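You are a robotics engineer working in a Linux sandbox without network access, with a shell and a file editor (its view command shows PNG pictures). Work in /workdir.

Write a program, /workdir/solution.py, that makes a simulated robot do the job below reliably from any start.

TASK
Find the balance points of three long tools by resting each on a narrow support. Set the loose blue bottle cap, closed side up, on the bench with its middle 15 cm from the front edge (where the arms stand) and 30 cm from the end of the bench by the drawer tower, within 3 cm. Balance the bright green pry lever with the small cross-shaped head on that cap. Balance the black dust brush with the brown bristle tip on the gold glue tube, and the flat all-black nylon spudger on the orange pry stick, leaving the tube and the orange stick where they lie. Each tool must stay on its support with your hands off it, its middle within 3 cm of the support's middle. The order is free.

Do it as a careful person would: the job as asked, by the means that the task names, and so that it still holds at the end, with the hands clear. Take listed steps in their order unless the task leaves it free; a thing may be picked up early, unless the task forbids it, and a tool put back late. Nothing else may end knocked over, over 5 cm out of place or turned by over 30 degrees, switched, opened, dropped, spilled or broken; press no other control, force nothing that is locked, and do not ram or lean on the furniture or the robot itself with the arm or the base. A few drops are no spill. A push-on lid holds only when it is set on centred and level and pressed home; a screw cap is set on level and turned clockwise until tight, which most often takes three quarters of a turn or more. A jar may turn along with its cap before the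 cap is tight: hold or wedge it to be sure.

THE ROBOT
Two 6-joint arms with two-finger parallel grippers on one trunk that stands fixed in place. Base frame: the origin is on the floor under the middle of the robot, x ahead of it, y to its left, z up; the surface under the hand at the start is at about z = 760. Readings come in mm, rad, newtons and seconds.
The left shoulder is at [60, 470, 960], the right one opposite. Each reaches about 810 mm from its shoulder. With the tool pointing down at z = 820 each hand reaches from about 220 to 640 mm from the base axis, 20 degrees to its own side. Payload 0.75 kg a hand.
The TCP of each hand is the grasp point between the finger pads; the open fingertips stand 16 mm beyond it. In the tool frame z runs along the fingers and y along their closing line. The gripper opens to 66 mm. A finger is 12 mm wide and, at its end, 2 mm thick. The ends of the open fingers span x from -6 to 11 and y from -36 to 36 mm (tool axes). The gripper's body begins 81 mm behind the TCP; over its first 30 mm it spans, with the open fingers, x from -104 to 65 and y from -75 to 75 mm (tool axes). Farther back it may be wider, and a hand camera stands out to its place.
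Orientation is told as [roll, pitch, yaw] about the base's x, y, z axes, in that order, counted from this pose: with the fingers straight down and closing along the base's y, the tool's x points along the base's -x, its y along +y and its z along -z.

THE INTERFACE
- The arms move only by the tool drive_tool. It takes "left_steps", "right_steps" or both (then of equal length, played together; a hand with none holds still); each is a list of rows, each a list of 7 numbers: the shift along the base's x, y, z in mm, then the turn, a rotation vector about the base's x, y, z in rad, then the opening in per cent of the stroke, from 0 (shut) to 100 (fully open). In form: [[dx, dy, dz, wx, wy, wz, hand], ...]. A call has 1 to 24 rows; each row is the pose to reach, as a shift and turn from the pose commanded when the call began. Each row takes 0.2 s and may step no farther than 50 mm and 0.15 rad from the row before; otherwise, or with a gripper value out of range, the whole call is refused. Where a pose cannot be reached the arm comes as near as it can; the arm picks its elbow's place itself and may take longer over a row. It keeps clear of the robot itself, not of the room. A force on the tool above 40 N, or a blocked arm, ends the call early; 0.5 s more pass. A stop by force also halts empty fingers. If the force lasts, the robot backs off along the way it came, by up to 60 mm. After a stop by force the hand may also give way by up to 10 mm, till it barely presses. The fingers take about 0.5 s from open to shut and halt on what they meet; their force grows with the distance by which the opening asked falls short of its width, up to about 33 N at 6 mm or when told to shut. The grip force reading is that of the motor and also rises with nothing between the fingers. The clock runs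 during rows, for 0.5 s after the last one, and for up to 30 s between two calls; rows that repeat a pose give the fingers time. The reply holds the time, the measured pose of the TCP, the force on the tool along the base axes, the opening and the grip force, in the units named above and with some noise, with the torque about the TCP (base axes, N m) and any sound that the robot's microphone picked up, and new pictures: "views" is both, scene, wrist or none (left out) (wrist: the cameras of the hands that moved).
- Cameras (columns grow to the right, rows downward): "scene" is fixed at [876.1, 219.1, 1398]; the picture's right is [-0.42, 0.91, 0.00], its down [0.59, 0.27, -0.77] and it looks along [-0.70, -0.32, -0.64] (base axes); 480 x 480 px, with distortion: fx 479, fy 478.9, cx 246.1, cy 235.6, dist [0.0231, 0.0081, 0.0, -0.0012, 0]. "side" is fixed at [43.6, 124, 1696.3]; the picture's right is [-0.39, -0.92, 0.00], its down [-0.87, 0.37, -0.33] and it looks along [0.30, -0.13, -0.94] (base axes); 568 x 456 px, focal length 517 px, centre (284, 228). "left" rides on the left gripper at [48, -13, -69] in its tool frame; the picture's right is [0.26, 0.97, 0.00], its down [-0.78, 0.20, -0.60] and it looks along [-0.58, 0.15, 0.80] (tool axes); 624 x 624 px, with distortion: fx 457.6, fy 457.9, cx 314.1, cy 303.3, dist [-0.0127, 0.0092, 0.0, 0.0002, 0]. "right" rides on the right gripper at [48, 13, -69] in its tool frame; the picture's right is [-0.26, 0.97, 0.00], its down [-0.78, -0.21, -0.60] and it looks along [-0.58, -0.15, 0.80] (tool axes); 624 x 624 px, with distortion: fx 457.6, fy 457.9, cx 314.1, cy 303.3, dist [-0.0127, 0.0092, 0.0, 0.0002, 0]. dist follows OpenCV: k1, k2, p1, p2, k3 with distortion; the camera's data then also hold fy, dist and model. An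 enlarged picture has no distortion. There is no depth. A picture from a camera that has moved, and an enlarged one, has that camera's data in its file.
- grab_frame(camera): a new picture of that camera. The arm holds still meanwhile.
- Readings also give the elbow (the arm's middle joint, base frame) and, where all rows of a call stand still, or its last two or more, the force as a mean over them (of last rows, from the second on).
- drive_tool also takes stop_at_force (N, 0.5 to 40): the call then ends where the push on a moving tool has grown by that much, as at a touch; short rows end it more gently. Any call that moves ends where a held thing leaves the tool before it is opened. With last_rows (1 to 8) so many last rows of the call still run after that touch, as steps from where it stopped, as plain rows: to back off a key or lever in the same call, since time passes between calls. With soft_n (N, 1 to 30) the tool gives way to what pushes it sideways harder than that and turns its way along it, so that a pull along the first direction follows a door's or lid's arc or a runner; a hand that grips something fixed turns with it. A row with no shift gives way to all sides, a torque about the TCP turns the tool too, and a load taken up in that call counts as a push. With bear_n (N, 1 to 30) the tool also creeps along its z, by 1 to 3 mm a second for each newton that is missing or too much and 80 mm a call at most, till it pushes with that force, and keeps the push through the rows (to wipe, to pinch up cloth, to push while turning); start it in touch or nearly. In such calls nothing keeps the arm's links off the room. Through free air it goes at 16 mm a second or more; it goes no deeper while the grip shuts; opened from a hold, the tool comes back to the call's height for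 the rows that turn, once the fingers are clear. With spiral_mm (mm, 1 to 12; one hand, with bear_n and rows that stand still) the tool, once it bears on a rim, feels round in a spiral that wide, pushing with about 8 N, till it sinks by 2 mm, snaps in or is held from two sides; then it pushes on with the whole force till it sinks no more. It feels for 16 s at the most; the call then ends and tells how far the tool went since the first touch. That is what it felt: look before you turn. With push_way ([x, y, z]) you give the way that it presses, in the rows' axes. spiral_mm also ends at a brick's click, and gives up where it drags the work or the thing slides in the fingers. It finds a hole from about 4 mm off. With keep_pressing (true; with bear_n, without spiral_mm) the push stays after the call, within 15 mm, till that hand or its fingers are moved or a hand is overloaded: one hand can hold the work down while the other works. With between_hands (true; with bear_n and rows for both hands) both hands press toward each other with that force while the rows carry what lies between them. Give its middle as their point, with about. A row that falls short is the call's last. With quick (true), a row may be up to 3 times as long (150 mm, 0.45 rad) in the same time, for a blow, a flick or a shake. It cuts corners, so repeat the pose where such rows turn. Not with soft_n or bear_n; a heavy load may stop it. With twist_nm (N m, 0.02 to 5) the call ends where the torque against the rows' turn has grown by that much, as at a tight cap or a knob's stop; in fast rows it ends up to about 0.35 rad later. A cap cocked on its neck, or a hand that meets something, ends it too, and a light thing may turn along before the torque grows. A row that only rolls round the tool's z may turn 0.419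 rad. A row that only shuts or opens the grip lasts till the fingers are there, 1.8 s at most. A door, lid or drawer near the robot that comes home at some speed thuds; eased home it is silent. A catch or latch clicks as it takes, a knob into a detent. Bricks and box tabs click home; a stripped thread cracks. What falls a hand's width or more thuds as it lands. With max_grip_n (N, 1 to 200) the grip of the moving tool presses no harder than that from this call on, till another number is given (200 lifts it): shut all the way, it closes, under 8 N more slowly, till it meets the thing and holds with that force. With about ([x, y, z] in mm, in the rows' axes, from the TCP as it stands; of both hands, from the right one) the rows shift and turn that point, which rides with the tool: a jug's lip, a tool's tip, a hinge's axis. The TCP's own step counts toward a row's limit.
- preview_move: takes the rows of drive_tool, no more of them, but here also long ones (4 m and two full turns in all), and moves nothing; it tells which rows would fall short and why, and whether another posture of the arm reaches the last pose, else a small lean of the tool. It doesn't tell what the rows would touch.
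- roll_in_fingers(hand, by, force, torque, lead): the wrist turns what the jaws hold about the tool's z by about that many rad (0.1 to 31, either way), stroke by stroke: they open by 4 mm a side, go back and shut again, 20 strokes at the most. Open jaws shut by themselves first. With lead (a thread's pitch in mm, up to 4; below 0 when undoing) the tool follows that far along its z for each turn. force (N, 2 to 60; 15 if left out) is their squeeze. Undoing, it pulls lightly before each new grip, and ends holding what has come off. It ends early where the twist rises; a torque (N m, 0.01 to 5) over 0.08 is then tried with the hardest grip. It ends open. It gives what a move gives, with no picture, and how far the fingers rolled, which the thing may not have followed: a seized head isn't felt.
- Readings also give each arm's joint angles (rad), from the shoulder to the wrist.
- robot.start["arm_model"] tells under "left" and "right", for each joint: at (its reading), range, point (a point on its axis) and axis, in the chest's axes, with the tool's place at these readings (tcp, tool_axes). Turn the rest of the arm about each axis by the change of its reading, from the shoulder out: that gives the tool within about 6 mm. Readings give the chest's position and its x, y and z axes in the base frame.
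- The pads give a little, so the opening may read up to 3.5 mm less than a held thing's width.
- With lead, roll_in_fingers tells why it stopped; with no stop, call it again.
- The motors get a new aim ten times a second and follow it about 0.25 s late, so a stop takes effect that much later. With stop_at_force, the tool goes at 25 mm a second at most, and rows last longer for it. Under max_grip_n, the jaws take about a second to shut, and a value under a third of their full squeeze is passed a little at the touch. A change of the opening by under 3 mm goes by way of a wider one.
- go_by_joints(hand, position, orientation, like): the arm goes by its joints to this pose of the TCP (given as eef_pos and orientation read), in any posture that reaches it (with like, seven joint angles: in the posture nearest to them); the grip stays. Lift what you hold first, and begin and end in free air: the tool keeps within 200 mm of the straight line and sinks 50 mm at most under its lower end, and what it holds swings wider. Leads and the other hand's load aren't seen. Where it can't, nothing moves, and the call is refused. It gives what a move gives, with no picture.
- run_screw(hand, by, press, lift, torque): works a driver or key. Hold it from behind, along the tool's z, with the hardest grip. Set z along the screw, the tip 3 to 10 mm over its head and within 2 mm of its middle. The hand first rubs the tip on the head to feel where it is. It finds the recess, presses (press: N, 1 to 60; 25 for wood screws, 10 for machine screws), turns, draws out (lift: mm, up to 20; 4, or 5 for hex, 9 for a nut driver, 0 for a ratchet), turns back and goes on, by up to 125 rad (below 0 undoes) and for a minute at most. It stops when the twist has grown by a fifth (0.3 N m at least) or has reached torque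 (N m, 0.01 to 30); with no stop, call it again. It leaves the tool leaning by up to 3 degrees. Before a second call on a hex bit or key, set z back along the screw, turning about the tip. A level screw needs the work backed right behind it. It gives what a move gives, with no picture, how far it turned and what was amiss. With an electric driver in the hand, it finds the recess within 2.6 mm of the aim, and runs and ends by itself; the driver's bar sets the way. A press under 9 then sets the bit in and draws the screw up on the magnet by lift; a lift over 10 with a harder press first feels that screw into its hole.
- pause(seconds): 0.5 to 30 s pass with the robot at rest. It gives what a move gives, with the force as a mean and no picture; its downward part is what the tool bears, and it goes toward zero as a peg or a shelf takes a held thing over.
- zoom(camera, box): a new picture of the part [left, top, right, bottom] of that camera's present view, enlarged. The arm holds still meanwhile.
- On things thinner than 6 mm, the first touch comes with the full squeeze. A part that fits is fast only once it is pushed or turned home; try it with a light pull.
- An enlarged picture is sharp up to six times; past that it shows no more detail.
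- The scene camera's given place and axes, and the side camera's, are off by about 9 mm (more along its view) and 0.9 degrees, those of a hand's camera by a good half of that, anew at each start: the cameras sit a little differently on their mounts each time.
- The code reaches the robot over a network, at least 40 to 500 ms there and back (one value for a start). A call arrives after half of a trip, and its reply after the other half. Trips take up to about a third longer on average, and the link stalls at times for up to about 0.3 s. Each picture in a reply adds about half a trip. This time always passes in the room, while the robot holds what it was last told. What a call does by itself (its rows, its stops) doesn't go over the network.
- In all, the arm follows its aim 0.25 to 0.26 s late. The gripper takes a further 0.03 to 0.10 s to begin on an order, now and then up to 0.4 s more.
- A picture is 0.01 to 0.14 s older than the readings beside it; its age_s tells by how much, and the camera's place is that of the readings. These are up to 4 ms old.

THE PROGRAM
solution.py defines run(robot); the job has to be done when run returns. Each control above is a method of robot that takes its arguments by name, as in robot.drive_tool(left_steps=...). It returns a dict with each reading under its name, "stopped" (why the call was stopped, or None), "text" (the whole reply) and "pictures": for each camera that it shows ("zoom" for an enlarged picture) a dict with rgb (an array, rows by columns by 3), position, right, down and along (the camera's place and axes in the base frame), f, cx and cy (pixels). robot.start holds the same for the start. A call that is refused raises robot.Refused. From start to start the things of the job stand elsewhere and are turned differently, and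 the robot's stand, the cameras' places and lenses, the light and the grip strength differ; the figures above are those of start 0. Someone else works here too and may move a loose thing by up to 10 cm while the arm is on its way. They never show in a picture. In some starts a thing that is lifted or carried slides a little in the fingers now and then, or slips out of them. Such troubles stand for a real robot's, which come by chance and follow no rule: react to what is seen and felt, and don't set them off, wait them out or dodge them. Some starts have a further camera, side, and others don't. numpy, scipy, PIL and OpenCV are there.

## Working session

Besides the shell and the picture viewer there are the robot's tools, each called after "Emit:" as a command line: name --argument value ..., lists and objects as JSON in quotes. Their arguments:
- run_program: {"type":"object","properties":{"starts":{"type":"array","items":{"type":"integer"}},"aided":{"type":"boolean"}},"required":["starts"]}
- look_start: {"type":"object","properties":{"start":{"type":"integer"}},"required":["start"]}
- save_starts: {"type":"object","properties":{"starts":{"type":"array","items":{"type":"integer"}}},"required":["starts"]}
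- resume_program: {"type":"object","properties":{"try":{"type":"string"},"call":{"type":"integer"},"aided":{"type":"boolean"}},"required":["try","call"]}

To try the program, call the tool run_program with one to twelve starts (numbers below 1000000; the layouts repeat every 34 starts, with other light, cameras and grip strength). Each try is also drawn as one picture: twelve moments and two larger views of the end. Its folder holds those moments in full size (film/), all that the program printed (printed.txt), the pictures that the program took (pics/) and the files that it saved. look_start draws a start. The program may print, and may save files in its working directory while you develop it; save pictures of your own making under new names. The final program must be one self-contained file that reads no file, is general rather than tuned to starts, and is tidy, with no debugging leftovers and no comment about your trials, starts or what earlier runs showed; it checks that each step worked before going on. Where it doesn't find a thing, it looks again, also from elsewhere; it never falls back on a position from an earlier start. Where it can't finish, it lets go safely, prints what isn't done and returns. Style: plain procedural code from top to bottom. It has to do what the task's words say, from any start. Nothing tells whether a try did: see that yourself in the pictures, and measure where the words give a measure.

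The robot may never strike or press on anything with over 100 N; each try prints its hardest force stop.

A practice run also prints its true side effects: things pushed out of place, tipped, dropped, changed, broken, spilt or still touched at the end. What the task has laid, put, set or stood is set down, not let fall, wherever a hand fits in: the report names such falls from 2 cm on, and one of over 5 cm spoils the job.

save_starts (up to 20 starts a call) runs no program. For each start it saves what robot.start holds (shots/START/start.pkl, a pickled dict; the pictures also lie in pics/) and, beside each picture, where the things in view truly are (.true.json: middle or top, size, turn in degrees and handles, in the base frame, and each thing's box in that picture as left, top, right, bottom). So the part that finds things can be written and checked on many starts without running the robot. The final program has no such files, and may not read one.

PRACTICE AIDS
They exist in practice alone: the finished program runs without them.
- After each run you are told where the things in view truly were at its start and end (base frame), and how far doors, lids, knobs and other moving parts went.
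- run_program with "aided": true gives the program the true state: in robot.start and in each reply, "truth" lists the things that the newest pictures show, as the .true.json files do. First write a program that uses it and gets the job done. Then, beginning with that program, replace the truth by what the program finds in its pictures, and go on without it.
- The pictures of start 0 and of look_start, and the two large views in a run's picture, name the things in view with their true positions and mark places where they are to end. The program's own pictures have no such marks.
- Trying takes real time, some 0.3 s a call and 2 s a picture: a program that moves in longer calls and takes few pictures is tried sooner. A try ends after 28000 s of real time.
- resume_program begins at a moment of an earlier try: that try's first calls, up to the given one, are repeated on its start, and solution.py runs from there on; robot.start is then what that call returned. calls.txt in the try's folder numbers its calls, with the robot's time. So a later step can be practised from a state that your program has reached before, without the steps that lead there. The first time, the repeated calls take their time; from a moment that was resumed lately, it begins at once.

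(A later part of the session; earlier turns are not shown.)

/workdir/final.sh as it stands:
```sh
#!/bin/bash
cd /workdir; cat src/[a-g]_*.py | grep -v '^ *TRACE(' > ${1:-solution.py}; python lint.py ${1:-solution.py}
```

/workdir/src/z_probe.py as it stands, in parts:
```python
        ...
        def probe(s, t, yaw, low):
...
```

View /workdir/v/end32b.png

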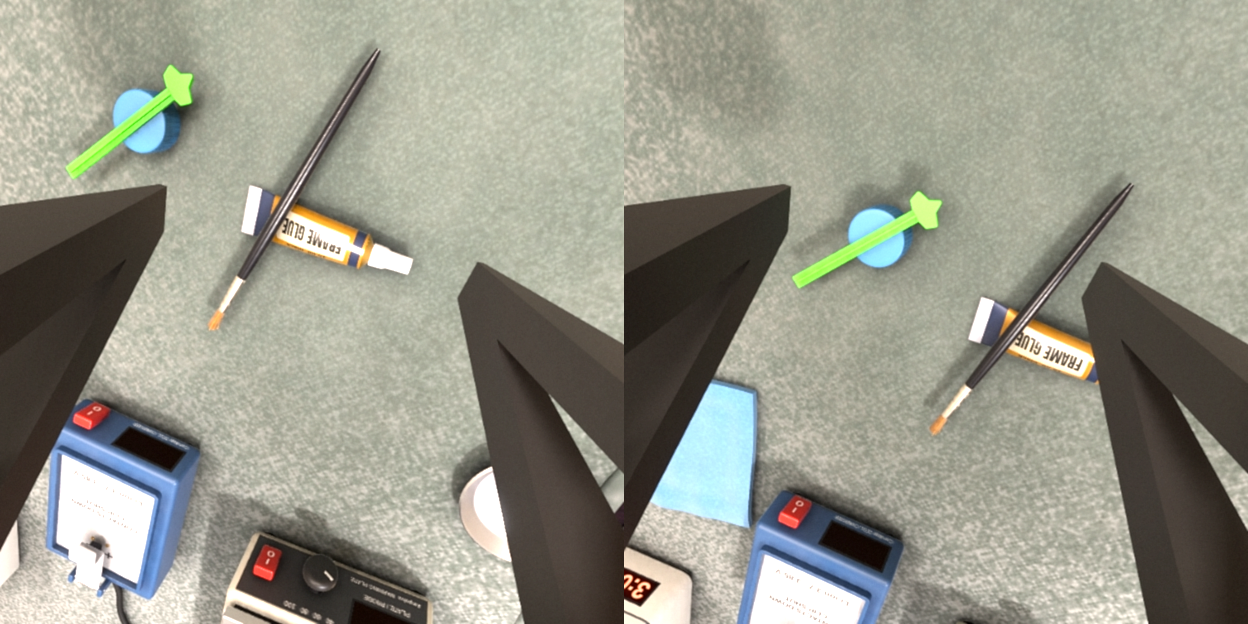

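```bash
cd /workdir && cp solution.py final_032.py && tail -2 runs/032_start688/calls.txt | cut -c1-160; tail -1 runs/031_start343/calls.txt | cut -c1-160; cat > probe.py <<'E'
def run(robot):
    truth = robot.grab_frame(camera="scene")["truth"]
    for thing in (truth.values() if isinstance(truth, dict) else truth):
        text = str(thing)
        if any(name in text for name in ("brush", "spudger", "lever")):
            print(text[:330])
E
cp probe.py solution.py
```

```text
127 370.1 s drive_tool
128 374.6 s drive_tool
134 430.3 s drive_tool
```

Emit:
resume_program --try "runs/032_start688" --call 128 --aided true

```text
start 688: the program ran to its end; ended at 375 s after 1 calls; force stops 0; side effects: none; picture: runs/033_start688/film.png
truly, at the start (base frame, mm): bottle cap middle [520.0, -60.0, 768.0], turned -90.0 degrees; repair bench top [460.0, 460.0, 760.0], turned -90.0 degrees; pry lever middle [294.0, -173.0, 762.0], turned -90.0 degrees; dust brush middle [462.0, 128.0, 764.0], turned -90.0 degrees; glue tube middle [441.0, 57.0, 769.0], turned 0.0 degrees; nylon spudger middle [378.0, 191.0, 762.0], turned -90.0 degrees; pry stick middle [352.0, 297.0, 761.0], turned 176.0 degrees; glue cap middle [441.0, 98.0, 769.0], turned 0.0 degrees; screw dish middle [565.0, 225.0, 767.0], turned -90.0 degrees; temperature dial middle [663.0, 122.0, 790.0], turned to 0.0 degrees (shut 0.0, open 120.0); warming plate switch middle [672.0, 85.0, 791.0], turned to -12.0 degrees (shut -12.0, open 12.0); warming plate middle [780.0, 140.0, 795.0], turned -88.0 degrees; charger switch middle [614.0, -66.0, 783.0], turned to -12.0 degrees (shut -12.0, open 12.0)
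truly, at the end (base frame, mm): bottle cap middle [409.0, -51.0, 768.0], turned -89.0 degrees; repair bench top [460.0, 460.0, 760.0], turned -90.0 degrees; pry lever middle [414.0, -56.0, 778.0], turned -136.0 degrees; dust brush middle [432.0, 35.0, 770.0], turned -105.0 degrees; glue tube middle [441.0, 58.0, 769.0], turned 0.0 degrees; nylon spudger middle [346.0, 297.0, 765.0], turned -94.0 degrees; pry stick middle [352.0, 297.0, 761.0], turned 176.0 degrees; water bottle middle [624.0, -292.0, 844.0], turned -34.0 degrees; screw dish middle [565.0, 225.0, 767.0], turned -90.0 degrees; glue cap middle [441.0, 99.0, 769.0], turned 0.0 degrees
truly, parts that move: temperature dial turns from 0 (shut) to 120 (open) degrees: 0 at the start, 0 to 0 on the way, 0 at the end; warming plate switch turns from -12 (shut) to 12 (open) degrees: -12 at the start, -12 to -12 on the way, -12 at the end; charger switch turns from -12 (shut) to 12 (open) degrees: -12 at the start, -12 to -12 on the way, -12 at the end; battery clip turns from 0 (shut) to 100 (open) degrees: -0 at the start, -0 to -0 on the way, -0 at the end; start key slides from 0 (shut) to 2 (open) mm: -0 at the start, -0 to -0 on the way, -0 at the end; bath lid turns from 0 (shut) to 100 (open) degrees: -0 at the start, -0 to -0 on the way, -0 at the end
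{'name': 'pry lever', 'centre': [414.0, -56.0, 778.0], 'size': [19.0, 98.0, 5.0], 'yaw': -136.0, 'tilt': 0, 'foot_top_z': [776.0, 781.0]}
{'name': 'dust brush', 'centre': [432.0, 35.0, 770.0], 'size': [7.0, 175.0, 8.0], 'yaw': -105.0, 'tilt': 49, 'foot_top_z': [761.0, 779.0]}
{'name': 'nylon spudger', 'centre': [346.0, 297.0, 765.0], 'size': [7.0, 146.0, 4.0], 'yaw': -94.0, 'tilt': 0, 'foot_top_z': [763.0, 767.0]}
```

Emit:
resume_program --try "runs/031_start343" --call 134 --aided true

```text
start 343: the program ran to its end; ended at 431 s after 1 calls; force stops 0; side effects: none; picture: runs/034_start343/film.png
truly, at the start (base frame, mm): bottle cap middle [520.0, -160.0, 768.0], turned -90.0 degrees; repair bench top [460.0, 360.0, 760.0], turned -90.0 degrees; pry lever middle [388.0, -261.0, 762.0], turned -90.0 degrees; dust brush middle [521.0, 49.0, 764.0], turned -90.0 degrees; glue tube middle [441.0, -43.0, 769.0], turned 0.0 degrees; nylon spudger middle [435.0, 197.0, 762.0], turned -90.0 degrees; pry stick middle [458.0, 329.0, 761.0], turned 149.0 degrees; glue cap middle [441.0, -2.0, 769.0], turned 0.0 degrees; screw dish middle [565.0, 125.0, 767.0], turned -90.0 degrees; charger switch middle [614.0, -166.0, 783.0], turned to -12.0 degrees (shut -12.0, open 12.0); water bottle middle [576.0, -399.0, 844.0], turned -175.0 degrees; screen cloth middle [619.0, -277.0, 763.0], its own corners [[546.0, -218.0, 763.0], [561.0, -345.0, 765.0], [689.0, -335.0, 763.0], [673.0, -208.0, 763.0]], 100% lying open; temperature dial middle [663.0, 22.0, 790.0], turned to 0.0 degrees (shut 0.0, open 120.0); warming plate switch middle [672.0, -15.0, 791.0], turned to -12.0 degrees (shut -12.0, open 12.0); battery charger middle [690.0,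 -140.0, 787.0], turned -93.0 degrees; battery clip middle [722.0, -142.0, 813.0], turned to -0.0 degrees (shut 0.0, open 100.0)
truly, at the end (base frame, mm): bottle cap middle [411.0, -152.0, 768.0], turned -32.0 degrees; repair bench top [460.0, 360.0, 760.0], turned -90.0 degrees; pry lever middle [415.0, -152.0, 778.0], turned -96.0 degrees; dust brush middle [448.0, -62.0, 771.0], turned -64.0 degrees; glue tube middle [442.0, -42.0, 769.0], turned 0.0 degrees; nylon spudger middle [453.0, 332.0, 765.0], turned -121.0 degrees; pry stick middle [458.0, 329.0, 761.0], turned 149.0 degrees; water bottle middle [576.0, -399.0, 844.0], turned -175.0 degrees; screen cloth middle [619.0, -277.0, 763.0], its own corners [[546.0, -218.0, 763.0], [561.0, -345.0, 765.0], [689.0, -335.0, 763.0], [673.0, -208.0, 763.0]], 100% lying open
truly, parts that move: charger switch turns from -12 (shut) to 12 (open) degrees: -12 at the start, -12 to -12 on the way, -12 at the end; temperature dial turns from 0 (shut) to 120 (open) degrees: 0 at the start, 0 to 0 on the way, 0 at the end; warming plate switch turns from -12 (shut) to 12 (open) degrees: -12 at the start, -12 to -12 on the way, -12 at the end; battery clip turns from 0 (shut) to 100 (open) degrees: -0 at the start, -0 to -0 on the way, -0 at the end; wallet flap turns from 178 (shut) to 0 (open) degrees: 0 at the start, 0 to 0 on the way, 0 at the end; start key slides from 0 (shut) to 2 (open) mm: -0 at the start, -0 to -0 on the way, -0 at the end
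{'name': 'pry lever', 'centre': [415.0, -152.0, 778.0], 'size': [19.0, 98.0, 5.0], 'yaw': -96.0, 'tilt': 0, 'foot_top_z': [776.0, 781.0]}
{'name': 'dust brush', 'centre': [448.0, -62.0, 771.0], 'size': [7.0, 175.0, 8.0], 'yaw': -64.0, 'tilt': 71, 'foot_top_z': [763.0, 779.0]}
{'name': 'nylon spudger', 'centre': [453.0, 332.0, 765.0], 'size': [7.0, 146.0, 4.0], 'yaw': -121.0, 'tilt': 0, 'foot_top_z': [763.0, 767.0]}
```

```bash
cd /workdir && cp final_032.py solution.py && cmp solution.py runs/032_start688/solution.py && echo restored
```

```text
restored
```

Emit:
run_program --starts '[34016,34017,34018,34019,34020,34021,34022,34023,34025,34026,34027,34033]'

```text
start 34016: the program ran to its end; ended at 361 s after 129 calls; force stops 0; side effects: none; picture: runs/035_start34016/film.png
truly, at the start (base frame, mm): bottle cap middle [520.0, -160.0, 768.0], turned -90.0 degrees; repair bench top [460.0, 360.0, 760.0], turned -90.0 degrees; pry lever middle [401.0, -298.0, 762.0], turned -90.0 degrees; dust brush middle [342.0, 40.0, 764.0], turned -90.0 degrees; glue tube middle [441.0, -43.0, 769.0], turned 0.0 degrees; nylon spudger middle [356.0, 127.0, 762.0], turned -90.0 degrees; pry stick middle [473.0, 202.0, 761.0], turned -37.0 degrees; glue cap middle [441.0, -2.0, 769.0], turned 0.0 degrees; charger switch middle [614.0, -166.0, 783.0], turned to -12.0 degrees (shut -12.0, open 12.0); water bottle middle [603.0, -407.0, 844.0], turned -54.0 degrees; screw dish middle [565.0, 125.0, 767.0], turned -90.0 degrees; screen cloth middle [619.0, -277.0, 763.0], its own corners [[546.0, -218.0, 763.0], [561.0, -345.0, 765.0], [689.0, -335.0, 763.0], [673.0, -208.0, 763.0]], 100% lying open; battery charger middle [690.0, -140.0, 787.0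], turned -93.0 degrees; battery clip middle [722.0, -142.0, 813.0], turned to -0.0 degrees (shut 0.0, open 100.0); temperature dial middle [663.0, 22.0, 790.0], turned to 0.0 degrees (shut 0.0, open 120.0); warming plate switch middle [672.0, -15.0, 791.0], turned to -12.0 degrees (shut -12.0, open 12.0)
truly, at the end (base frame, mm): bottle cap middle [413.0, -150.0, 768.0], turned -90.0 degrees; repair bench top [460.0, 360.0, 760.0], turned -90.0 degrees; pry lever middle [419.0, -150.0, 778.0], turned -85.0 degrees; dust brush middle [436.0, -58.0, 773.0], turned -119.0 degrees; glue tube middle [441.0, -43.0, 769.0], turned 0.0 degrees; nylon spudger middle [467.0, 205.0, 765.0], turned -127.0 degrees; pry stick middle [473.0, 202.0, 761.0], turned -37.0 degrees; water bottle middle [603.0, -407.0, 844.0], turned -54.0 degrees; screen cloth middle [619.0, -277.0, 763.0], its own corners [[546.0, -218.0, 763.0], [561.0, -345.0, 765.0], [689.0, -335.0, 763.0], [673.0, -208.0, 763.0]], 100% lying open
truly, parts that move: charger switch turns from -12 (shut) to 12 (open) degrees: -12 at the start, -12 to -12 on the way, -12 at the end; battery clip turns from 0 (shut) to 100 (open) degrees: -0 at the start, -0 to -0 on the way, -0 at the end; temperature dial turns from 0 (shut) to 120 (open) degrees: 0 at the start, 0 to 0 on the way, 0 at the end; warming plate switch turns from -12 (shut) to 12 (open) degrees: -12 at the start, -12 to -12 on the way, -12 at the end; wallet flap turns from 178 (shut) to 0 (open) degrees: 0 at the start, 0 to 0 on the way, 0 at the end; start key slides from 0 (shut) to 2 (open) mm: -0 at the start, -0 to -0 on the way, -0 at the end

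start 34017: the program ran to its end; ended at 365 s after 129 calls; force stops 0; side effects: none; picture: runs/035_start34017/film.png
truly, at the start (base frame, mm): bottle cap middle [470.0, -210.0, 768.0], turned -90.0 degrees; repair bench top [410.0, 310.0, 760.0], turned -90.0 degrees; pry lever middle [293.0, -276.0, 762.0], turned -90.0 degrees; dust brush middle [337.0, 36.0, 764.0], turned -90.0 degrees; glue tube middle [391.0, -93.0, 769.0], turned 0.0 degrees; nylon spudger middle [344.0, 214.0, 762.0], turned -90.0 degrees; pry stick middle [253.0, 125.0, 761.0], turned 65.0 degrees; charger switch middle [564.0, -216.0, 783.0], turned to -12.0 degrees (shut -12.0, open 12.0); glue cap middle [391.0, -52.0, 769.0], turned 0.0 degrees; screen cloth middle [569.0, -327.0, 763.0], its own corners [[496.0, -268.0, 763.0], [511.0, -395.0, 765.0], [639.0, -385.0, 763.0], [623.0, -258.0, 763.0]], 100% lying open; screw dish middle [515.0, 75.0, 767.0], turned -90.0 degrees; water bottle middle [541.0, -446.0, 844.0], turned -102.0 degrees; battery charger middle [640.0, -190.0, 787.0], turned -93.0 degrees; battery clip middle [672.0, -192.0, 813.0], turned to -0.0 degrees (shut 0.0, open 100.0); warming plate switch middle [622.0, -65.0, 791.0], turned to -12.0 degrees (shut -12.0, open 12.0); temperature dial middle [613.0, -28.0, 790.0], turned to 0.0 degrees (shut 0.0, open 120.0)
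truly, at the end (base frame, mm): bottle cap middle [361.0, -200.0, 768.0], turned -108.0 degrees; repair bench top [410.0, 310.0, 760.0], turned -90.0 degrees; pry lever middle [366.0, -201.0, 778.0], turned -91.0 degrees; dust brush middle [386.0, -107.0, 773.0], turned -117.0 degrees; glue tube middle [392.0, -92.0, 769.0], turned 0.0 degrees; nylon spudger middle [251.0, 123.0, 765.0], turned -24.0 degrees; pry stick middle [253.0, 126.0, 761.0], turned 66.0 degrees; water bottle middle [541.0, -446.0, 844.0], turned -102.0 degrees; screen cloth middle [569.0, -327.0, 763.0], its own corners [[496.0, -268.0, 763.0], [511.0, -395.0, 765.0], [639.0, -385.0, 763.0], [623.0, -258.0, 763.0]], 100% lying open; charger switch middle [564.0, -216.0, 783.0], turned to -12.0 degrees (shut -12.0, open 12.0); glue cap middle [392.0, -51.0, 769.0], turned 0.0 degrees
truly, parts that move: charger switch turns from -12 (shut) to 12 (open) degrees: -12 at the start, -12 to -12 on the way, -12 at the end; battery clip turns from 0 (shut) to 100 (open) degrees: -0 at the start, -0 to -0 on the way, -0 at the end; warming plate switch turns from -12 (shut) to 12 (open) degrees: -12 at the start, -12 to -12 on the way, -12 at the end; temperature dial turns from 0 (shut) to 120 (open) degrees: 0 at the start, 0 to 0 on the way, 0 at the end; plus contact pin slides from 0 (shut) to 1 (open) mm: -0 at the start, -0 to -0 on the way, -0 at the end; minus contact pin slides from 0 (shut) to 1 (open) mm: -0 at the start, -0 to -0 on the way, -0 at the end; start key slides from 0 (shut) to 2 (open) mm: -0 at the start, -0 to -0 on the way, -0 at the end

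start 34018: the program ran to its end; ended at 406 s after 143 calls; force stops 0; side effects: none; picture: runs/035_start34018/film.png
truly, at the start (base frame, mm): bottle cap middle [520.0, -160.0, 768.0], turned -90.0 degrees; repair bench top [460.0, 360.0, 760.0], turned -90.0 degrees; pry lever middle [465.0, -297.0, 762.0], turned -90.0 degrees; dust brush middle [422.0, 89.0, 764.0], turned -90.0 degrees; glue tube middle [441.0, -43.0, 769.0], turned 0.0 degrees; nylon spudger middle [316.0, 25.0, 762.0], turned -90.0 degrees; pry stick middle [403.0, 205.0, 761.0], turned -167.0 degrees; glue cap middle [441.0, -2.0, 769.0], turned 0.0 degrees; screw dish middle [565.0, 125.0, 767.0], turned -90.0 degrees; water bottle middle [579.0, -406.0, 844.0], turned -13.0 degrees; charger switch middle [614.0, -166.0, 783.0], turned to -12.0 degrees (shut -12.0, open 12.0); screen cloth middle [619.0, -277.0, 763.0], its own corners [[546.0, -218.0, 763.0], [561.0, -345.0, 765.0], [689.0, -335.0, 763.0], [673.0, -208.0, 763.0]], 100% lying open; temperature dial middle [663.0, 22.0, 790.0], turned to 0.0 degrees (shut 0.0, open 120.0); warming plate switch middle [672.0, -15.0, 791.0], turned to -12.0 degrees (shut -12.0, open 12.0); battery charger middle [690.0, -140.0, 787.0], turned -93.0 degrees; battery clip middle [722.0, -142.0, 813.0], turned to -0.0 degrees (shut 0.0, open 100.0)
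truly, at the end (base frame, mm): bottle cap middle [413.0, -151.0, 768.0], turned -90.0 degrees; repair bench top [460.0, 360.0, 760.0], turned -90.0 degrees; pry lever middle [417.0, -150.0, 778.0], turned -86.0 degrees; dust brush middle [435.0, -57.0, 773.0], turned -118.0 degrees; glue tube middle [441.0, -43.0, 769.0], turned 0.0 degrees; nylon spudger middle [398.0, 203.0, 765.0], turned -77.0 degrees; pry stick middle [403.0, 205.0, 761.0], turned -167.0 degrees; water bottle middle [579.0, -406.0, 844.0], turned -13.0 degrees; screen cloth middle [619.0, -277.0, 763.0], its own corners [[546.0, -218.0, 763.0], [561.0, -345.0, 765.0], [689.0, -335.0, 763.0], [673.0, -208.0, 763.0]], 100% lying open
truly, parts that move: charger switch turns from -12 (shut) to 12 (open) degrees: -12 at the start, -12 to -12 on the way, -12 at the end; temperature dial turns from 0 (shut) to 120 (open) degrees: 0 at the start, 0 to 0 on the way, 0 at the end; warming plate switch turns from -12 (shut) to 12 (open) degrees: -12 at the start, -12 to -12 on the way, -12 at the end; battery clip turns from 0 (shut) to 100 (open) degrees: -0 at the start, -0 to -0 on the way, -0 at the end; wallet flap turns from 178 (shut) to 0 (open) degrees: 0 at the start, 0 to 0 on the way, 0 at the end; start key slides from 0 (shut) to 2 (open) mm: -0 at the start, -0 to -0 on the way, -0 at the end; bath lid turns from 0 (shut) to 100 (open) degrees: -0 at the start, -0 to -0 on the way, -0 at the end

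start 34019: the program ran to its end; ended at 395 s after 126 calls; force stops 0; side effects: none; picture: runs/035_start34019/film.png
truly, at the start (base frame, mm): bottle cap middle [470.0, -210.0, 768.0], turned -90.0 degrees; repair bench top [410.0, 310.0, 760.0], turned -90.0 degrees; pry lever middle [350.0, -368.0, 762.0], turned -90.0 degrees; dust brush middle [497.0, -25.0, 764.0], turned -90.0 degrees; glue tube middle [391.0, -93.0, 769.0], turned 0.0 degrees; nylon spudger middle [281.0, 62.0, 762.0], turned -90.0 degrees; pry stick middle [263.0, 262.0, 761.0], turned -4.0 degrees; glue cap middle [391.0, -52.0, 769.0], turned 0.0 degrees; charger switch middle [564.0, -216.0, 783.0], turned to -12.0 degrees (shut -12.0, open 12.0); screen cloth middle [569.0, -327.0, 763.0], its own corners [[496.0, -268.0, 763.0], [511.0, -395.0, 765.0], [639.0, -385.0, 763.0], [623.0, -258.0, 763.0]], 100% lying open; water bottle middle [543.0, -447.0, 844.0], turned 101.0 degrees; battery charger middle [640.0, -190.0, 787.0], turned -93.0 degrees; warming plate switch middle [622.0, -65.0, 791.0], turned to -12.0 degrees (shut -12.0, open 12.0); battery clip middle [672.0, -192.0, 813.0], turned to -0.0 degrees (shut 0.0, open 100.0); temperature dial middle [613.0, -28.0, 790.0], turned to 0.0 degrees (shut 0.0, open 120.0); screw dish middle [515.0, 75.0, 767.0], turned -90.0 degrees
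truly, at the end (base frame, mm): bottle cap middle [364.0, -196.0, 768.0], turned -105.0 degrees; repair bench top [410.0, 310.0, 760.0], turned -90.0 degrees; pry lever middle [369.0, -197.0, 778.0], turned -96.0 degrees; dust brush middle [387.0, -107.0, 773.0], turned -119.0 degrees; glue tube middle [391.0, -93.0, 769.0], turned 0.0 degrees; nylon spudger middle [258.0, 262.0, 765.0], turned -93.0 degrees; pry stick middle [263.0, 262.0, 761.0], turned -4.0 degrees; water bottle middle [543.0, -447.0, 844.0], turned 101.0 degrees; screen cloth middle [569.0, -327.0, 763.0], its own corners [[496.0, -268.0, 763.0], [511.0, -395.0, 765.0], [639.0, -385.0, 763.0], [623.0, -258.0, 763.0]], 100% lying open; charger switch middle [564.0, -216.0, 783.0], turned to -12.0 degrees (shut -12.0, open 12.0); glue cap middle [391.0, -52.0, 769.0], turned 0.0 degrees
truly, parts that move: charger switch turns from -12 (shut) to 12 (open) degrees: -12 at the start, -12 to -12 on the way, -12 at the end; warming plate switch turns from -12 (shut) to 12 (open) degrees: -12 at the start, -12 to -12 on the way, -12 at the end; battery clip turns from 0 (shut) to 100 (open) degrees: -0 at the start, -0 to -0 on the way, -0 at the end; temperature dial turns from 0 (shut) to 120 (open) degrees: 0 at the start, 0 to 0 on the way, 0 at the end; start key slides from 0 (shut) to 2 (open) mm: -0 at the start, -0 to -0 on the way, -0 at the end; bath lid turns from 0 (shut) to 100 (open) degrees: -0 at the start, -0 to -0 on the way, -0 at the end

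start 34020: the program ran to its end; ended at 414 s after 144 calls; force stops 0; side effects: none; picture: runs/035_start34020/film.png
truly, at the start (base frame, mm): bottle cap middle [520.0, -160.0, 768.0], turned -90.0 degrees; repair bench top [460.0, 360.0, 760.0], turned -90.0 degrees; pry lever middle [491.0, -277.0, 762.0], turned -90.0 degrees; dust brush middle [323.0, -18.0, 764.0], turned -90.0 degrees; glue tube middle [441.0, -43.0, 769.0], turned 0.0 degrees; nylon spudger middle [421.0, 65.0, 762.0], turned -90.0 degrees; pry stick middle [417.0, 186.0, 761.0], turned 51.0 degrees; glue cap middle [441.0, -2.0, 769.0], turned 0.0 degrees; screw dish middle [565.0, 125.0, 767.0], turned -90.0 degrees; charger switch middle [614.0, -166.0, 783.0], turned to -12.0 degrees (shut -12.0, open 12.0); water bottle middle [604.0, -405.0, 844.0], turned 73.0 degrees; temperature dial middle [663.0, 22.0, 790.0], turned to 0.0 degrees (shut 0.0, open 120.0); screen cloth middle [619.0, -277.0, 763.0], its own corners [[546.0, -218.0, 763.0], [561.0, -345.0, 765.0], [689.0, -335.0, 763.0], [673.0, -208.0, 763.0]], 100% lying open; warming plate switch middle [672.0, -15.0, 791.0], turned to -12.0 degrees (shut -12.0, open 12.0); battery charger middle [690.0, -140.0, 787.0], turned -93.0 degrees; battery clip middle [722.0, -142.0, 813.0], turned to -0.0 degrees (shut 0.0, open 100.0)
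truly, at the end (base frame, mm): bottle cap middle [411.0, -153.0, 768.0], turned -90.0 degrees; repair bench top [460.0, 360.0, 760.0], turned -90.0 degrees; pry lever middle [416.0, -153.0, 778.0], turned -95.0 degrees; dust brush middle [435.0, -57.0, 773.0], turned -117.0 degrees; glue tube middle [441.0, -43.0, 769.0], turned 0.0 degrees; nylon spudger middle [414.0, 181.0, 765.0], turned -38.0 degrees; pry stick middle [417.0, 186.0, 761.0], turned 51.0 degrees; water bottle middle [604.0, -405.0, 844.0], turned 73.0 degrees; screen cloth middle [619.0, -277.0, 763.0], its own corners [[546.0, -218.0, 763.0], [561.0, -345.0, 765.0], [689.0, -335.0, 763.0], [673.0, -208.0, 763.0]], 100% lying open
truly, parts that move: charger switch turns from -12 (shut) to 12 (open) degrees: -12 at the start, -12 to -12 on the way, -12 at the end; temperature dial turns from 0 (shut) to 120 (open) degrees: 0 at the start, 0 to 0 on the way, 0 at the end; warming plate switch turns from -12 (shut) to 12 (open) degrees: -12 at the start, -12 to -12 on the way, -12 at the end; battery clip turns from 0 (shut) to 100 (open) degrees: -0 at the start, -0 to -0 on the way, -0 at the end; wallet flap turns from 178 (shut) to 0 (open) degrees: 0 at the start, 0 to 0 on the way, 0 at the end; start key slides from 0 (shut) to 2 (open) mm: -0 at the start, -0 to -0 on the way, -0 at the end; minus contact pin slides from 0 (shut) to 1 (open) mm: -0 at the start, -0 to -0 on the way, -0 at the end; plus contact pin slides from 0 (shut) to 1 (open) mm: -0 at the start, -0 to -0 on the way, -0 at the end

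start 34021: the program ran to its end; ended at 359 s after 118 calls; force stops 0; side effects: none; picture: runs/035_start34021/film.png
truly, at the start (base frame, mm): bottle cap middle [470.0, -210.0, 768.0], turned -90.0 degrees; repair bench top [410.0, 310.0, 760.0], turned -90.0 degrees; pry lever middle [327.0, -302.0, 762.0], turned -90.0 degrees; dust brush middle [413.0, -9.0, 764.0], turned -90.0 degrees; glue tube middle [391.0, -93.0, 769.0], turned 0.0 degrees; nylon spudger middle [266.0, 90.0, 762.0], turned -90.0 degrees; pry stick middle [300.0, 261.0, 761.0], turned -84.0 degrees; glue cap middle [391.0, -52.0, 769.0], turned 0.0 degrees; screw dish middle [515.0, 75.0, 767.0], turned -90.0 degrees; charger switch middle [564.0, -216.0, 783.0], turned to -12.0 degrees (shut -12.0, open 12.0); temperature dial middle [613.0, -28.0, 790.0], turned to 0.0 degrees (shut 0.0, open 120.0); screen cloth middle [569.0, -327.0, 763.0], its own corners [[496.0, -268.0, 763.0], [511.0, -395.0, 765.0], [639.0, -385.0, 763.0], [623.0, -258.0, 763.0]], 100% lying open; water bottle middle [566.0, -452.0, 844.0], turned -61.0 degrees; warming plate switch middle [622.0, -65.0, 791.0], turned to -12.0 degrees (shut -12.0, open 12.0); battery charger middle [640.0, -190.0, 787.0], turned -93.0 degrees; battery clip middle [672.0, -192.0, 813.0], turned to -0.0 degrees (shut 0.0, open 100.0)
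truly, at the end (base frame, mm): bottle cap middle [361.0, -197.0, 768.0], turned -90.0 degrees; repair bench top [410.0, 310.0, 760.0], turned -90.0 degrees; pry lever middle [366.0, -198.0, 778.0], turned -92.0 degrees; dust brush middle [386.0, -106.0, 773.0], turned -118.0 degrees; glue tube middle [391.0, -93.0, 769.0], turned 0.0 degrees; nylon spudger middle [299.0, 266.0, 765.0], turned -174.0 degrees; pry stick middle [300.0, 261.0, 761.0], turned -84.0 degrees; water bottle middle [566.0, -452.0, 844.0], turned -61.0 degrees; screen cloth middle [569.0, -327.0, 763.0], its own corners [[496.0, -268.0, 763.0], [511.0, -395.0, 765.0], [639.0, -385.0, 763.0], [623.0, -258.0, 763.0]], 100% lying open; charger switch middle [564.0, -216.0, 783.0], turned to -12.0 degrees (shut -12.0, open 12.0); glue cap middle [391.0, -52.0, 769.0], turned 0.0 degrees
truly, parts that move: charger switch turns from -12 (shut) to 12 (open) degrees: -12 at the start, -12 to -12 on the way, -12 at the end; temperature dial turns from 0 (shut) to 120 (open) degrees: 0 at the start, 0 to 0 on the way, 0 at the end; warming plate switch turns from -12 (shut) to 12 (open) degrees: -12 at the start, -12 to -12 on the way, -12 at the end; battery clip turns from 0 (shut) to 100 (open) degrees: -0 at the start, -0 to -0 on the way, -0 at the end; wallet flap turns from 178 (shut) to 0 (open) degrees: 0 at the start, 0 to 0 on the way, 0 at the end; plus contact pin slides from 0 (shut) to 1 (open) mm: -0 at the start, -0 to -0 on the way, -0 at the end; start key slides from 0 (shut) to 2 (open) mm: -0 at the start, -0 to -0 on the way, -0 at the end

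start 34022: the program ran to its end; ended at 383 s after 122 calls; force stops 0; side effects: none; picture: runs/035_start34022/film.png
truly, at the start (base frame, mm): bottle cap middle [470.0, -210.0, 768.0], turned -90.0 degrees; repair bench top [410.0, 310.0, 760.0], turned -90.0 degrees; pry lever middle [292.0, -319.0, 762.0], turned -90.0 degrees; dust brush middle [287.0, -2.0, 764.0], turned -90.0 degrees; glue tube middle [391.0, -93.0, 769.0], turned 0.0 degrees; nylon spudger middle [278.0, 197.0, 762.0], turned -90.0 degrees; pry stick middle [405.0, 283.0, 761.0], turned 98.0 degrees; charger switch middle [564.0, -216.0, 783.0], turned to -12.0 degrees (shut -12.0, open 12.0); glue cap middle [391.0, -52.0, 769.0], turned 0.0 degrees; screen cloth middle [569.0, -327.0, 763.0], its own corners [[496.0, -268.0, 763.0], [511.0, -395.0, 765.0], [639.0, -385.0, 763.0], [623.0, -258.0, 763.0]], 100% lying open; battery charger middle [640.0, -190.0, 787.0], turned -93.0 degrees; battery clip middle [672.0, -192.0, 813.0], turned to -0.0 degrees (shut 0.0, open 100.0); warming plate switch middle [622.0, -65.0, 791.0], turned to -12.0 degrees (shut -12.0, open 12.0); temperature dial middle [613.0, -28.0, 790.0], turned to 0.0 degrees (shut 0.0, open 120.0); screw dish middle [515.0, 75.0, 767.0], turned -90.0 degrees; water bottle middle [551.0, -449.0, 844.0], turned -150.0 degrees
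truly, at the end (base frame, mm): bottle cap middle [365.0, -196.0, 768.0], turned -108.0 degrees; repair bench top [410.0, 310.0, 760.0], turned -90.0 degrees; pry lever middle [370.0, -195.0, 778.0], turned -90.0 degrees; dust brush middle [386.0, -106.0, 773.0], turned -119.0 degrees; glue tube middle [392.0, -92.0, 769.0], turned 0.0 degrees; nylon spudger middle [404.0, 288.0, 765.0], turned -172.0 degrees; pry stick middle [405.0, 283.0, 761.0], turned 98.0 degrees; water bottle middle [551.0, -449.0, 844.0], turned -150.0 degrees; screen cloth middle [569.0, -327.0, 763.0], its own corners [[496.0, -268.0, 763.0], [511.0, -395.0, 765.0], [639.0, -385.0, 763.0], [623.0, -258.0, 763.0]], 100% lying open; charger switch middle [564.0, -216.0, 783.0], turned to -12.0 degrees (shut -12.0, open 12.0); glue cap middle [392.0, -51.0, 769.0], turned 0.0 degrees
truly, parts that move: charger switch turns from -12 (shut) to 12 (open) degrees: -12 at the start, -12 to -12 on the way, -12 at the end; battery clip turns from 0 (shut) to 100 (open) degrees: -0 at the start, -0 to -0 on the way, -0 at the end; warming plate switch turns from -12 (shut) to 12 (open) degrees: -12 at the start, -12 to -12 on the way, -12 at the end; temperature dial turns from 0 (shut) to 120 (open) degrees: 0 at the start, 0 to 0 on the way, 0 at the end; wallet flap turns from 178 (shut) to 0 (open) degrees: 0 at the start, 0 to 0 on the way, 0 at the end; tweezer leg turns from 0 (shut) to 3 (open) degrees: -0 at the start, -0 to -0 on the way, -0 at the end; start key slides from 0 (shut) to 2 (open) mm: -0 at the start, -0 to -0 on the way, -0 at the end

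start 34023: the program ran to its end; ended at 435 s after 140 calls; force stops 0; side effects: none; picture: runs/035_start34023/film.png
truly, at the start (base frame, mm): bottle cap middle [470.0, -210.0, 768.0], turned -90.0 degrees; repair bench top [410.0, 310.0, 760.0], turned -90.0 degrees; pry lever middle [354.0, -251.0, 762.0], turned -90.0 degrees; dust brush middle [313.0, 10.0, 764.0], turned -90.0 degrees; glue tube middle [391.0, -93.0, 769.0], turned 0.0 degrees; nylon spudger middle [308.0, 219.0, 762.0], turned -90.0 degrees; pry stick middle [292.0, 72.0, 761.0], turned 11.0 degrees; water bottle middle [540.0, -446.0, 844.0], turned 71.0 degrees; screen cloth middle [569.0, -327.0, 763.0], its own corners [[496.0, -268.0, 763.0], [511.0, -395.0, 765.0], [639.0, -385.0, 763.0], [623.0, -258.0, 763.0]], 100% lying open; charger switch middle [564.0, -216.0, 783.0], turned to -12.0 degrees (shut -12.0, open 12.0); glue cap middle [391.0, -52.0, 769.0], turned 0.0 degrees; battery charger middle [640.0, -190.0, 787.0], turned -93.0 degrees; battery clip middle [672.0, -192.0, 813.0], turned to -0.0 degrees (shut 0.0, open 100.0); screw dish middle [515.0, 75.0, 767.0], turned -90.0 degrees; bath lid middle [768.0, -385.0, 877.0], turned to -0.0 degrees (shut 0.0, open 100.0); start key middle [709.0, -421.0, 787.0], slid to -0.0 (shut 0.0, open 2.0)
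truly, at the end (base frame, mm): bottle cap middle [360.0, -201.0, 768.0], turned -99.0 degrees; repair bench top [410.0, 310.0, 760.0], turned -90.0 degrees; pry lever middle [365.0, -201.0, 778.0], turned -86.0 degrees; dust brush middle [386.0, -106.0, 773.0], turned -119.0 degrees; glue tube middle [391.0, -92.0, 769.0], turned 0.0 degrees; nylon spudger middle [286.0, 70.0, 765.0], turned -78.0 degrees; pry stick middle [292.0, 72.0, 761.0], turned 11.0 degrees; water bottle middle [540.0, -446.0, 844.0], turned 71.0 degrees; screen cloth middle [569.0, -327.0, 763.0], its own corners [[496.0, -268.0, 763.0], [511.0, -395.0, 765.0], [639.0, -385.0, 763.0], [623.0, -258.0, 763.0]], 100% lying open; charger switch middle [564.0, -216.0, 783.0], turned to -12.0 degrees (shut -12.0, open 12.0); glue cap middle [391.0, -51.0, 769.0], turned 0.0 degrees
truly, parts that move: charger switch turns from -12 (shut) to 12 (open) degrees: -12 at the start, -12 to -12 on the way, -12 at the end; battery clip turns from 0 (shut) to 100 (open) degrees: -0 at the start, -0 to -0 on the way, -0 at the end; bath lid turns from 0 (shut) to 100 (open) degrees: -0 at the start, -0 to -0 on the way, -0 at the end; start key slides from 0 (shut) to 2 (open) mm: -0 at the start, -0 to -0 on the way, -0 at the end; temperature dial turns from 0 (shut) to 120 (open) degrees: 0 at the start, 0 to 0 on the way, 0 at the end; warming plate switch turns from -12 (shut) to 12 (open) degrees: -12 at the start, -12 to -12 on the way, -12 at the end; wallet flap turns from 178 (shut) to 0 (open) degrees: 0 at the start, 0 to 0 on the way, 0 at the end; minus contact pin slides from 0 (shut) to 1 (open) mm: -0 at the start, -0 to -0 on the way, -0 at the end
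brush: the jaws missed the brush

start 34025: the program ran to its end; ended at 336 s after 124 calls; force stops 0; side effects: none; picture: runs/035_start34025/film.png
truly, at the start (base frame, mm): bottle cap middle [520.0, -160.0, 768.0], turned -90.0 degrees; repair bench top [460.0, 360.0, 760.0], turned -90.0 degrees; pry lever middle [425.0, -270.0, 762.0], turned -90.0 degrees; dust brush middle [325.0, -58.0, 764.0], turned -90.0 degrees; glue tube middle [441.0, -43.0, 769.0], turned 0.0 degrees; nylon spudger middle [408.0, 125.0, 762.0], turned -90.0 degrees; pry stick middle [407.0, 258.0, 761.0], turned -114.0 degrees; glue cap middle [441.0, -2.0, 769.0], turned 0.0 degrees; screw dish middle [565.0, 125.0, 767.0], turned -90.0 degrees; temperature dial middle [663.0, 22.0, 790.0], turned to 0.0 degrees (shut 0.0, open 120.0); charger switch middle [614.0, -166.0, 783.0], turned to -12.0 degrees (shut -12.0, open 12.0); warming plate switch middle [672.0, -15.0, 791.0], turned to -12.0 degrees (shut -12.0, open 12.0); water bottle middle [568.0, -409.0, 844.0], turned -139.0 degrees; screen cloth middle [619.0, -277.0, 763.0], its own corners [[546.0, -218.0, 763.0], [561.0, -345.0, 765.0], [689.0, -335.0, 763.0], [673.0, -208.0, 763.0]], 100% lying open
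truly, at the end (base frame, mm): bottle cap middle [410.0, -155.0, 768.0], turned -90.0 degrees; repair bench top [460.0, 360.0, 760.0], turned -90.0 degrees; pry lever middle [415.0, -155.0, 778.0], turned -91.0 degrees; dust brush middle [434.0, -60.0, 772.0], turned -115.0 degrees; glue tube middle [442.0, -42.0, 769.0], turned 1.0 degrees; nylon spudger middle [404.0, 252.0, 765.0], turned -23.0 degrees; pry stick middle [407.0, 258.0, 761.0], turned -114.0 degrees; water bottle middle [568.0, -409.0, 844.0], turned -139.0 degrees; screen cloth middle [619.0, -277.0, 763.0], its own corners [[546.0, -218.0, 763.0], [561.0, -345.0, 765.0], [689.0, -335.0, 763.0], [673.0, -208.0, 763.0]], 100% lying open
truly, parts that move: temperature dial turns from 0 (shut) to 120 (open) degrees: 0 at the start, 0 to 0 on the way, 0 at the end; charger switch turns from -12 (shut) to 12 (open) degrees: -12 at the start, -12 to -12 on the way, -12 at the end; warming plate switch turns from -12 (shut) to 12 (open) degrees: -12 at the start, -12 to -12 on the way, -12 at the end; battery clip turns from 0 (shut) to 100 (open) degrees: -0 at the start, -0 to -0 on the way, -0 at the end; wallet flap turns from 178 (shut) to 0 (open) degrees: 0 at the start, 0 to 0 on the way, 0 at the end; start key slides from 0 (shut) to 2 (open) mm: -0 at the start, -0 to -0 on the way, -0 at the end

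start 34026: the program ran to its end; ended at 398 s after 126 calls; force stops 0; side effects: none; picture: runs/035_start34026/film.png
truly, at the start (base frame, mm): bottle cap middle [470.0, -210.0, 768.0], turned -90.0 degrees; repair bench top [410.0, 310.0, 760.0], turned -90.0 degrees; pry lever middle [250.0, -368.0, 762.0], turned -90.0 degrees; dust brush middle [287.0, 77.0, 764.0], turned -90.0 degrees; glue tube middle [391.0, -93.0, 769.0], turned 0.0 degrees; nylon spudger middle [312.0, 125.0, 762.0], turned -90.0 degrees; pry stick middle [467.0, 213.0, 761.0], turned 142.0 degrees; glue cap middle [391.0, -52.0, 769.0], turned 0.0 degrees; charger switch middle [564.0, -216.0, 783.0], turned to -12.0 degrees (shut -12.0, open 12.0); screw dish middle [515.0, 75.0, 767.0], turned -90.0 degrees; screen cloth middle [569.0, -327.0, 763.0], its own corners [[496.0, -268.0, 763.0], [511.0, -395.0, 765.0], [639.0, -385.0, 763.0], [623.0, -258.0, 763.0]], 100% lying open; water bottle middle [530.0, -452.0, 844.0], turned 7.0 degrees; battery charger middle [640.0, -190.0, 787.0], turned -93.0 degrees; warming plate switch middle [622.0, -65.0, 791.0], turned to -12.0 degrees (shut -12.0, open 12.0); battery clip middle [672.0, -192.0, 813.0], turned to -0.0 degrees (shut 0.0, open 100.0); temperature dial middle [613.0, -28.0, 790.0], turned to 0.0 degrees (shut 0.0, open 120.0)
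truly, at the end (base frame, mm): bottle cap middle [362.0, -198.0, 768.0], turned -91.0 degrees; repair bench top [410.0, 310.0, 760.0], turned -90.0 degrees; pry lever middle [367.0, -197.0, 778.0], turned -89.0 degrees; dust brush middle [386.0, -108.0, 773.0], turned -114.0 degrees; glue tube middle [391.0, -93.0, 769.0], turned 0.0 degrees; nylon spudger middle [468.0, 208.0, 765.0], turned 5.0 degrees; pry stick middle [467.0, 213.0, 761.0], turned 142.0 degrees; water bottle middle [530.0, -452.0, 844.0], turned 7.0 degrees; screen cloth middle [569.0, -327.0, 763.0], its own corners [[496.0, -268.0, 763.0], [511.0, -395.0, 765.0], [639.0, -385.0, 763.0], [623.0, -258.0, 763.0]], 100% lying open; charger switch middle [564.0, -216.0, 783.0], turned to -12.0 degrees (shut -12.0, open 12.0); glue cap middle [391.0, -52.0, 769.0], turned 0.0 degrees
truly, parts that move: charger switch turns from -12 (shut) to 12 (open) degrees: -12 at the start, -12 to -12 on the way, -12 at the end; warming plate switch turns from -12 (shut) to 12 (open) degrees: -12 at the start, -12 to -12 on the way, -12 at the end; battery clip turns from 0 (shut) to 100 (open) degrees: -0 at the start, -0 to -0 on the way, -0 at the end; temperature dial turns from 0 (shut) to 120 (open) degrees: 0 at the start, 0 to 0 on the way, 0 at the end; wallet flap turns from 178 (shut) to 0 (open) degrees: 0 at the start, 0 to 0 on the way, 0 at the end; start key slides from 0 (shut) to 2 (open) mm: -0 at the start, -0 to -0 on the way, -0 at the end

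start 34027: the program ran to its end; ended at 383 s after 124 calls; force stops 0; side effects: none; picture: runs/035_start34027/film.png
truly, at the start (base frame, mm): bottle cap middle [470.0, -210.0, 768.0], turned -90.0 degrees; repair bench top [410.0, 310.0, 760.0], turned -90.0 degrees; pry lever middle [340.0, -295.0, 762.0], turned -90.0 degrees; dust brush middle [476.0, -5.0, 764.0], turned -90.0 degrees; glue tube middle [391.0, -93.0, 769.0], turned 0.0 degrees; nylon spudger middle [320.0, 216.0, 762.0], turned -90.0 degrees; pry stick middle [291.0, 179.0, 761.0], turned 78.0 degrees; water bottle middle [531.0, -437.0, 844.0], turned -175.0 degrees; glue cap middle [391.0, -52.0, 769.0], turned 0.0 degrees; charger switch middle [564.0, -216.0, 783.0], turned to -12.0 degrees (shut -12.0, open 12.0); screen cloth middle [569.0, -327.0, 763.0], its own corners [[496.0, -268.0, 763.0], [511.0, -395.0, 765.0], [639.0, -385.0, 763.0], [623.0, -258.0, 763.0]], 100% lying open; screw dish middle [515.0, 75.0, 767.0], turned -90.0 degrees; battery charger middle [640.0, -190.0, 787.0], turned -93.0 degrees; battery clip middle [672.0, -192.0, 813.0], turned to -0.0 degrees (shut 0.0, open 100.0); temperature dial middle [613.0, -28.0, 790.0], turned to 0.0 degrees (shut 0.0, open 120.0); warming plate switch middle [622.0, -65.0, 791.0], turned to -12.0 degrees (shut -12.0, open 12.0)
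truly, at the end (base frame, mm): bottle cap middle [363.0, -199.0, 768.0], turned -107.0 degrees; repair bench top [410.0, 310.0, 760.0], turned -90.0 degrees; pry lever middle [366.0, -198.0, 778.0], turned -87.0 degrees; dust brush middle [386.0, -108.0, 773.0], turned -118.0 degrees; glue tube middle [391.0, -92.0, 769.0], turned 0.0 degrees; nylon spudger middle [290.0, 173.0, 765.0], turned -11.0 degrees; pry stick middle [291.0, 179.0, 761.0], turned 78.0 degrees; water bottle middle [531.0, -437.0, 844.0], turned -175.0 degrees; screen cloth middle [569.0, -327.0, 763.0], its own corners [[496.0, -268.0, 763.0], [511.0, -395.0, 765.0], [639.0, -385.0, 763.0], [623.0, -258.0, 763.0]], 100% lying open; charger switch middle [564.0, -216.0, 783.0], turned to -12.0 degrees (shut -12.0, open 12.0); glue cap middle [391.0, -51.0, 769.0], turned 0.0 degrees
truly, parts that move: charger switch turns from -12 (shut) to 12 (open) degrees: -12 at the start, -12 to -12 on the way, -12 at the end; battery clip turns from 0 (shut) to 100 (open) degrees: -0 at the start, -0 to -0 on the way, -0 at the end; temperature dial turns from 0 (shut) to 120 (open) degrees: 0 at the start, 0 to 0 on the way, 0 at the end; warming plate switch turns from -12 (shut) to 12 (open) degrees: -12 at the start, -12 to -12 on the way, -12 at the end; wallet flap turns from 178 (shut) to 0 (open) degrees: 0 at the start, 0 to 0 on the way, 0 at the end; start key slides from 0 (shut) to 2 (open) mm: -0 at the start, -0 to -0 on the way, -0 at the end

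start 34033: the program ran to its end; ended at 340 s after 122 calls; force stops 0; side effects: none; picture: runs/035_start34033/film.png
truly, at the start (base frame, mm): bottle cap middle [520.0, -210.0, 768.0], turned -90.0 degrees; repair bench top [460.0, 310.0, 760.0], turned -90.0 degrees; pry lever middle [371.0, -288.0, 762.0], turned -90.0 degrees; dust brush middle [514.0, -10.0, 764.0], turned -90.0 degrees; glue tube middle [441.0, -93.0, 769.0], turned 0.0 degrees; nylon spudger middle [325.0, 42.0, 762.0], turned -90.0 degrees; pry stick middle [468.0, 200.0, 761.0], turned 31.0 degrees; glue cap middle [441.0, -52.0, 769.0], turned 0.0 degrees; screw dish middle [565.0, 75.0, 767.0], turned -90.0 degrees; charger switch middle [614.0, -216.0, 783.0], turned to -12.0 degrees (shut -12.0, open 12.0); screen cloth middle [619.0, -327.0, 763.0], its own corners [[546.0, -268.0, 763.0], [561.0, -395.0, 765.0], [689.0, -385.0, 763.0], [673.0, -258.0, 763.0]], 100% lying open; water bottle middle [620.0, -458.0, 844.0], turned -137.0 degrees; temperature dial middle [663.0, -28.0, 790.0], turned to 0.0 degrees (shut 0.0, open 120.0); battery charger middle [690.0, -190.0, 787.0], turned -93.0 degrees; battery clip middle [722.0, -192.0, 813.0], turned to -0.0 degrees (shut 0.0, open 100.0); warming plate switch middle [672.0, -65.0, 791.0], turned to -12.0 degrees (shut -12.0, open 12.0)
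truly, at the end (base frame, mm): bottle cap middle [411.0, -196.0, 768.0], turned -90.0 degrees; repair bench top [460.0, 310.0, 760.0], turned -90.0 degrees; pry lever middle [415.0, -196.0, 778.0], turned -91.0 degrees; dust brush middle [436.0, -107.0, 773.0], turned -119.0 degrees; glue tube middle [442.0, -92.0, 769.0], turned 0.0 degrees; nylon spudger middle [464.0, 197.0, 765.0], turned -59.0 degrees; pry stick middle [468.0, 200.0, 761.0], turned 31.0 degrees; water bottle middle [620.0, -458.0, 844.0], turned -137.0 degrees; screen cloth middle [619.0, -327.0, 763.0], its own corners [[546.0, -268.0, 763.0], [561.0, -395.0, 765.0], [689.0, -385.0, 763.0], [673.0, -258.0, 763.0]], 100% lying open; charger switch middle [614.0, -216.0, 783.0], turned to -12.0 degrees (shut -12.0, open 12.0); glue cap middle [442.0, -51.0, 769.0], turned 0.0 degrees
truly, parts that move: charger switch turns from -12 (shut) to 12 (open) degrees: -12 at the start, -12 to -12 on the way, -12 at the end; temperature dial turns from 0 (shut) to 120 (open) degrees: 0 at the start, 0 to 0 on the way, 0 at the end; battery clip turns from 0 (shut) to 100 (open) degrees: -0 at the start, -0 to -0 on the way, -0 at the end; warming plate switch turns from -12 (shut) to 12 (open) degrees: -12 at the start, -12 to -12 on the way, -12 at the end; wallet flap turns from 178 (shut) to 0 (open) degrees: 0 at the start, 0 to 0 on the way, 0 at the end; start key slides from 0 (shut) to 2 (open) mm: -0 at the start, -0 to -0 on the way, -0 at the end
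```

```bash
cd /workdir && cmp solution.py final_032.py && echo "identical to tested build" && python3 -c "import ast;ast.parse(open('solution.py').read());print('parses')" && wc -l solution.py && grep -nE "open\(|truth|pickle|TRACE|imwrite|np\.save|np\.load" solution.py; ls runs | tail -14
```

```text
identical to tested build
parses
1433 solution.py
033_start688
034_start343
035_start34016
035_start34017
035_start34018
035_start34019
035_start34020
035_start34021
035_start34022
035_start34023
035_start34025
035_start34026
035_start34027
035_start34033
```

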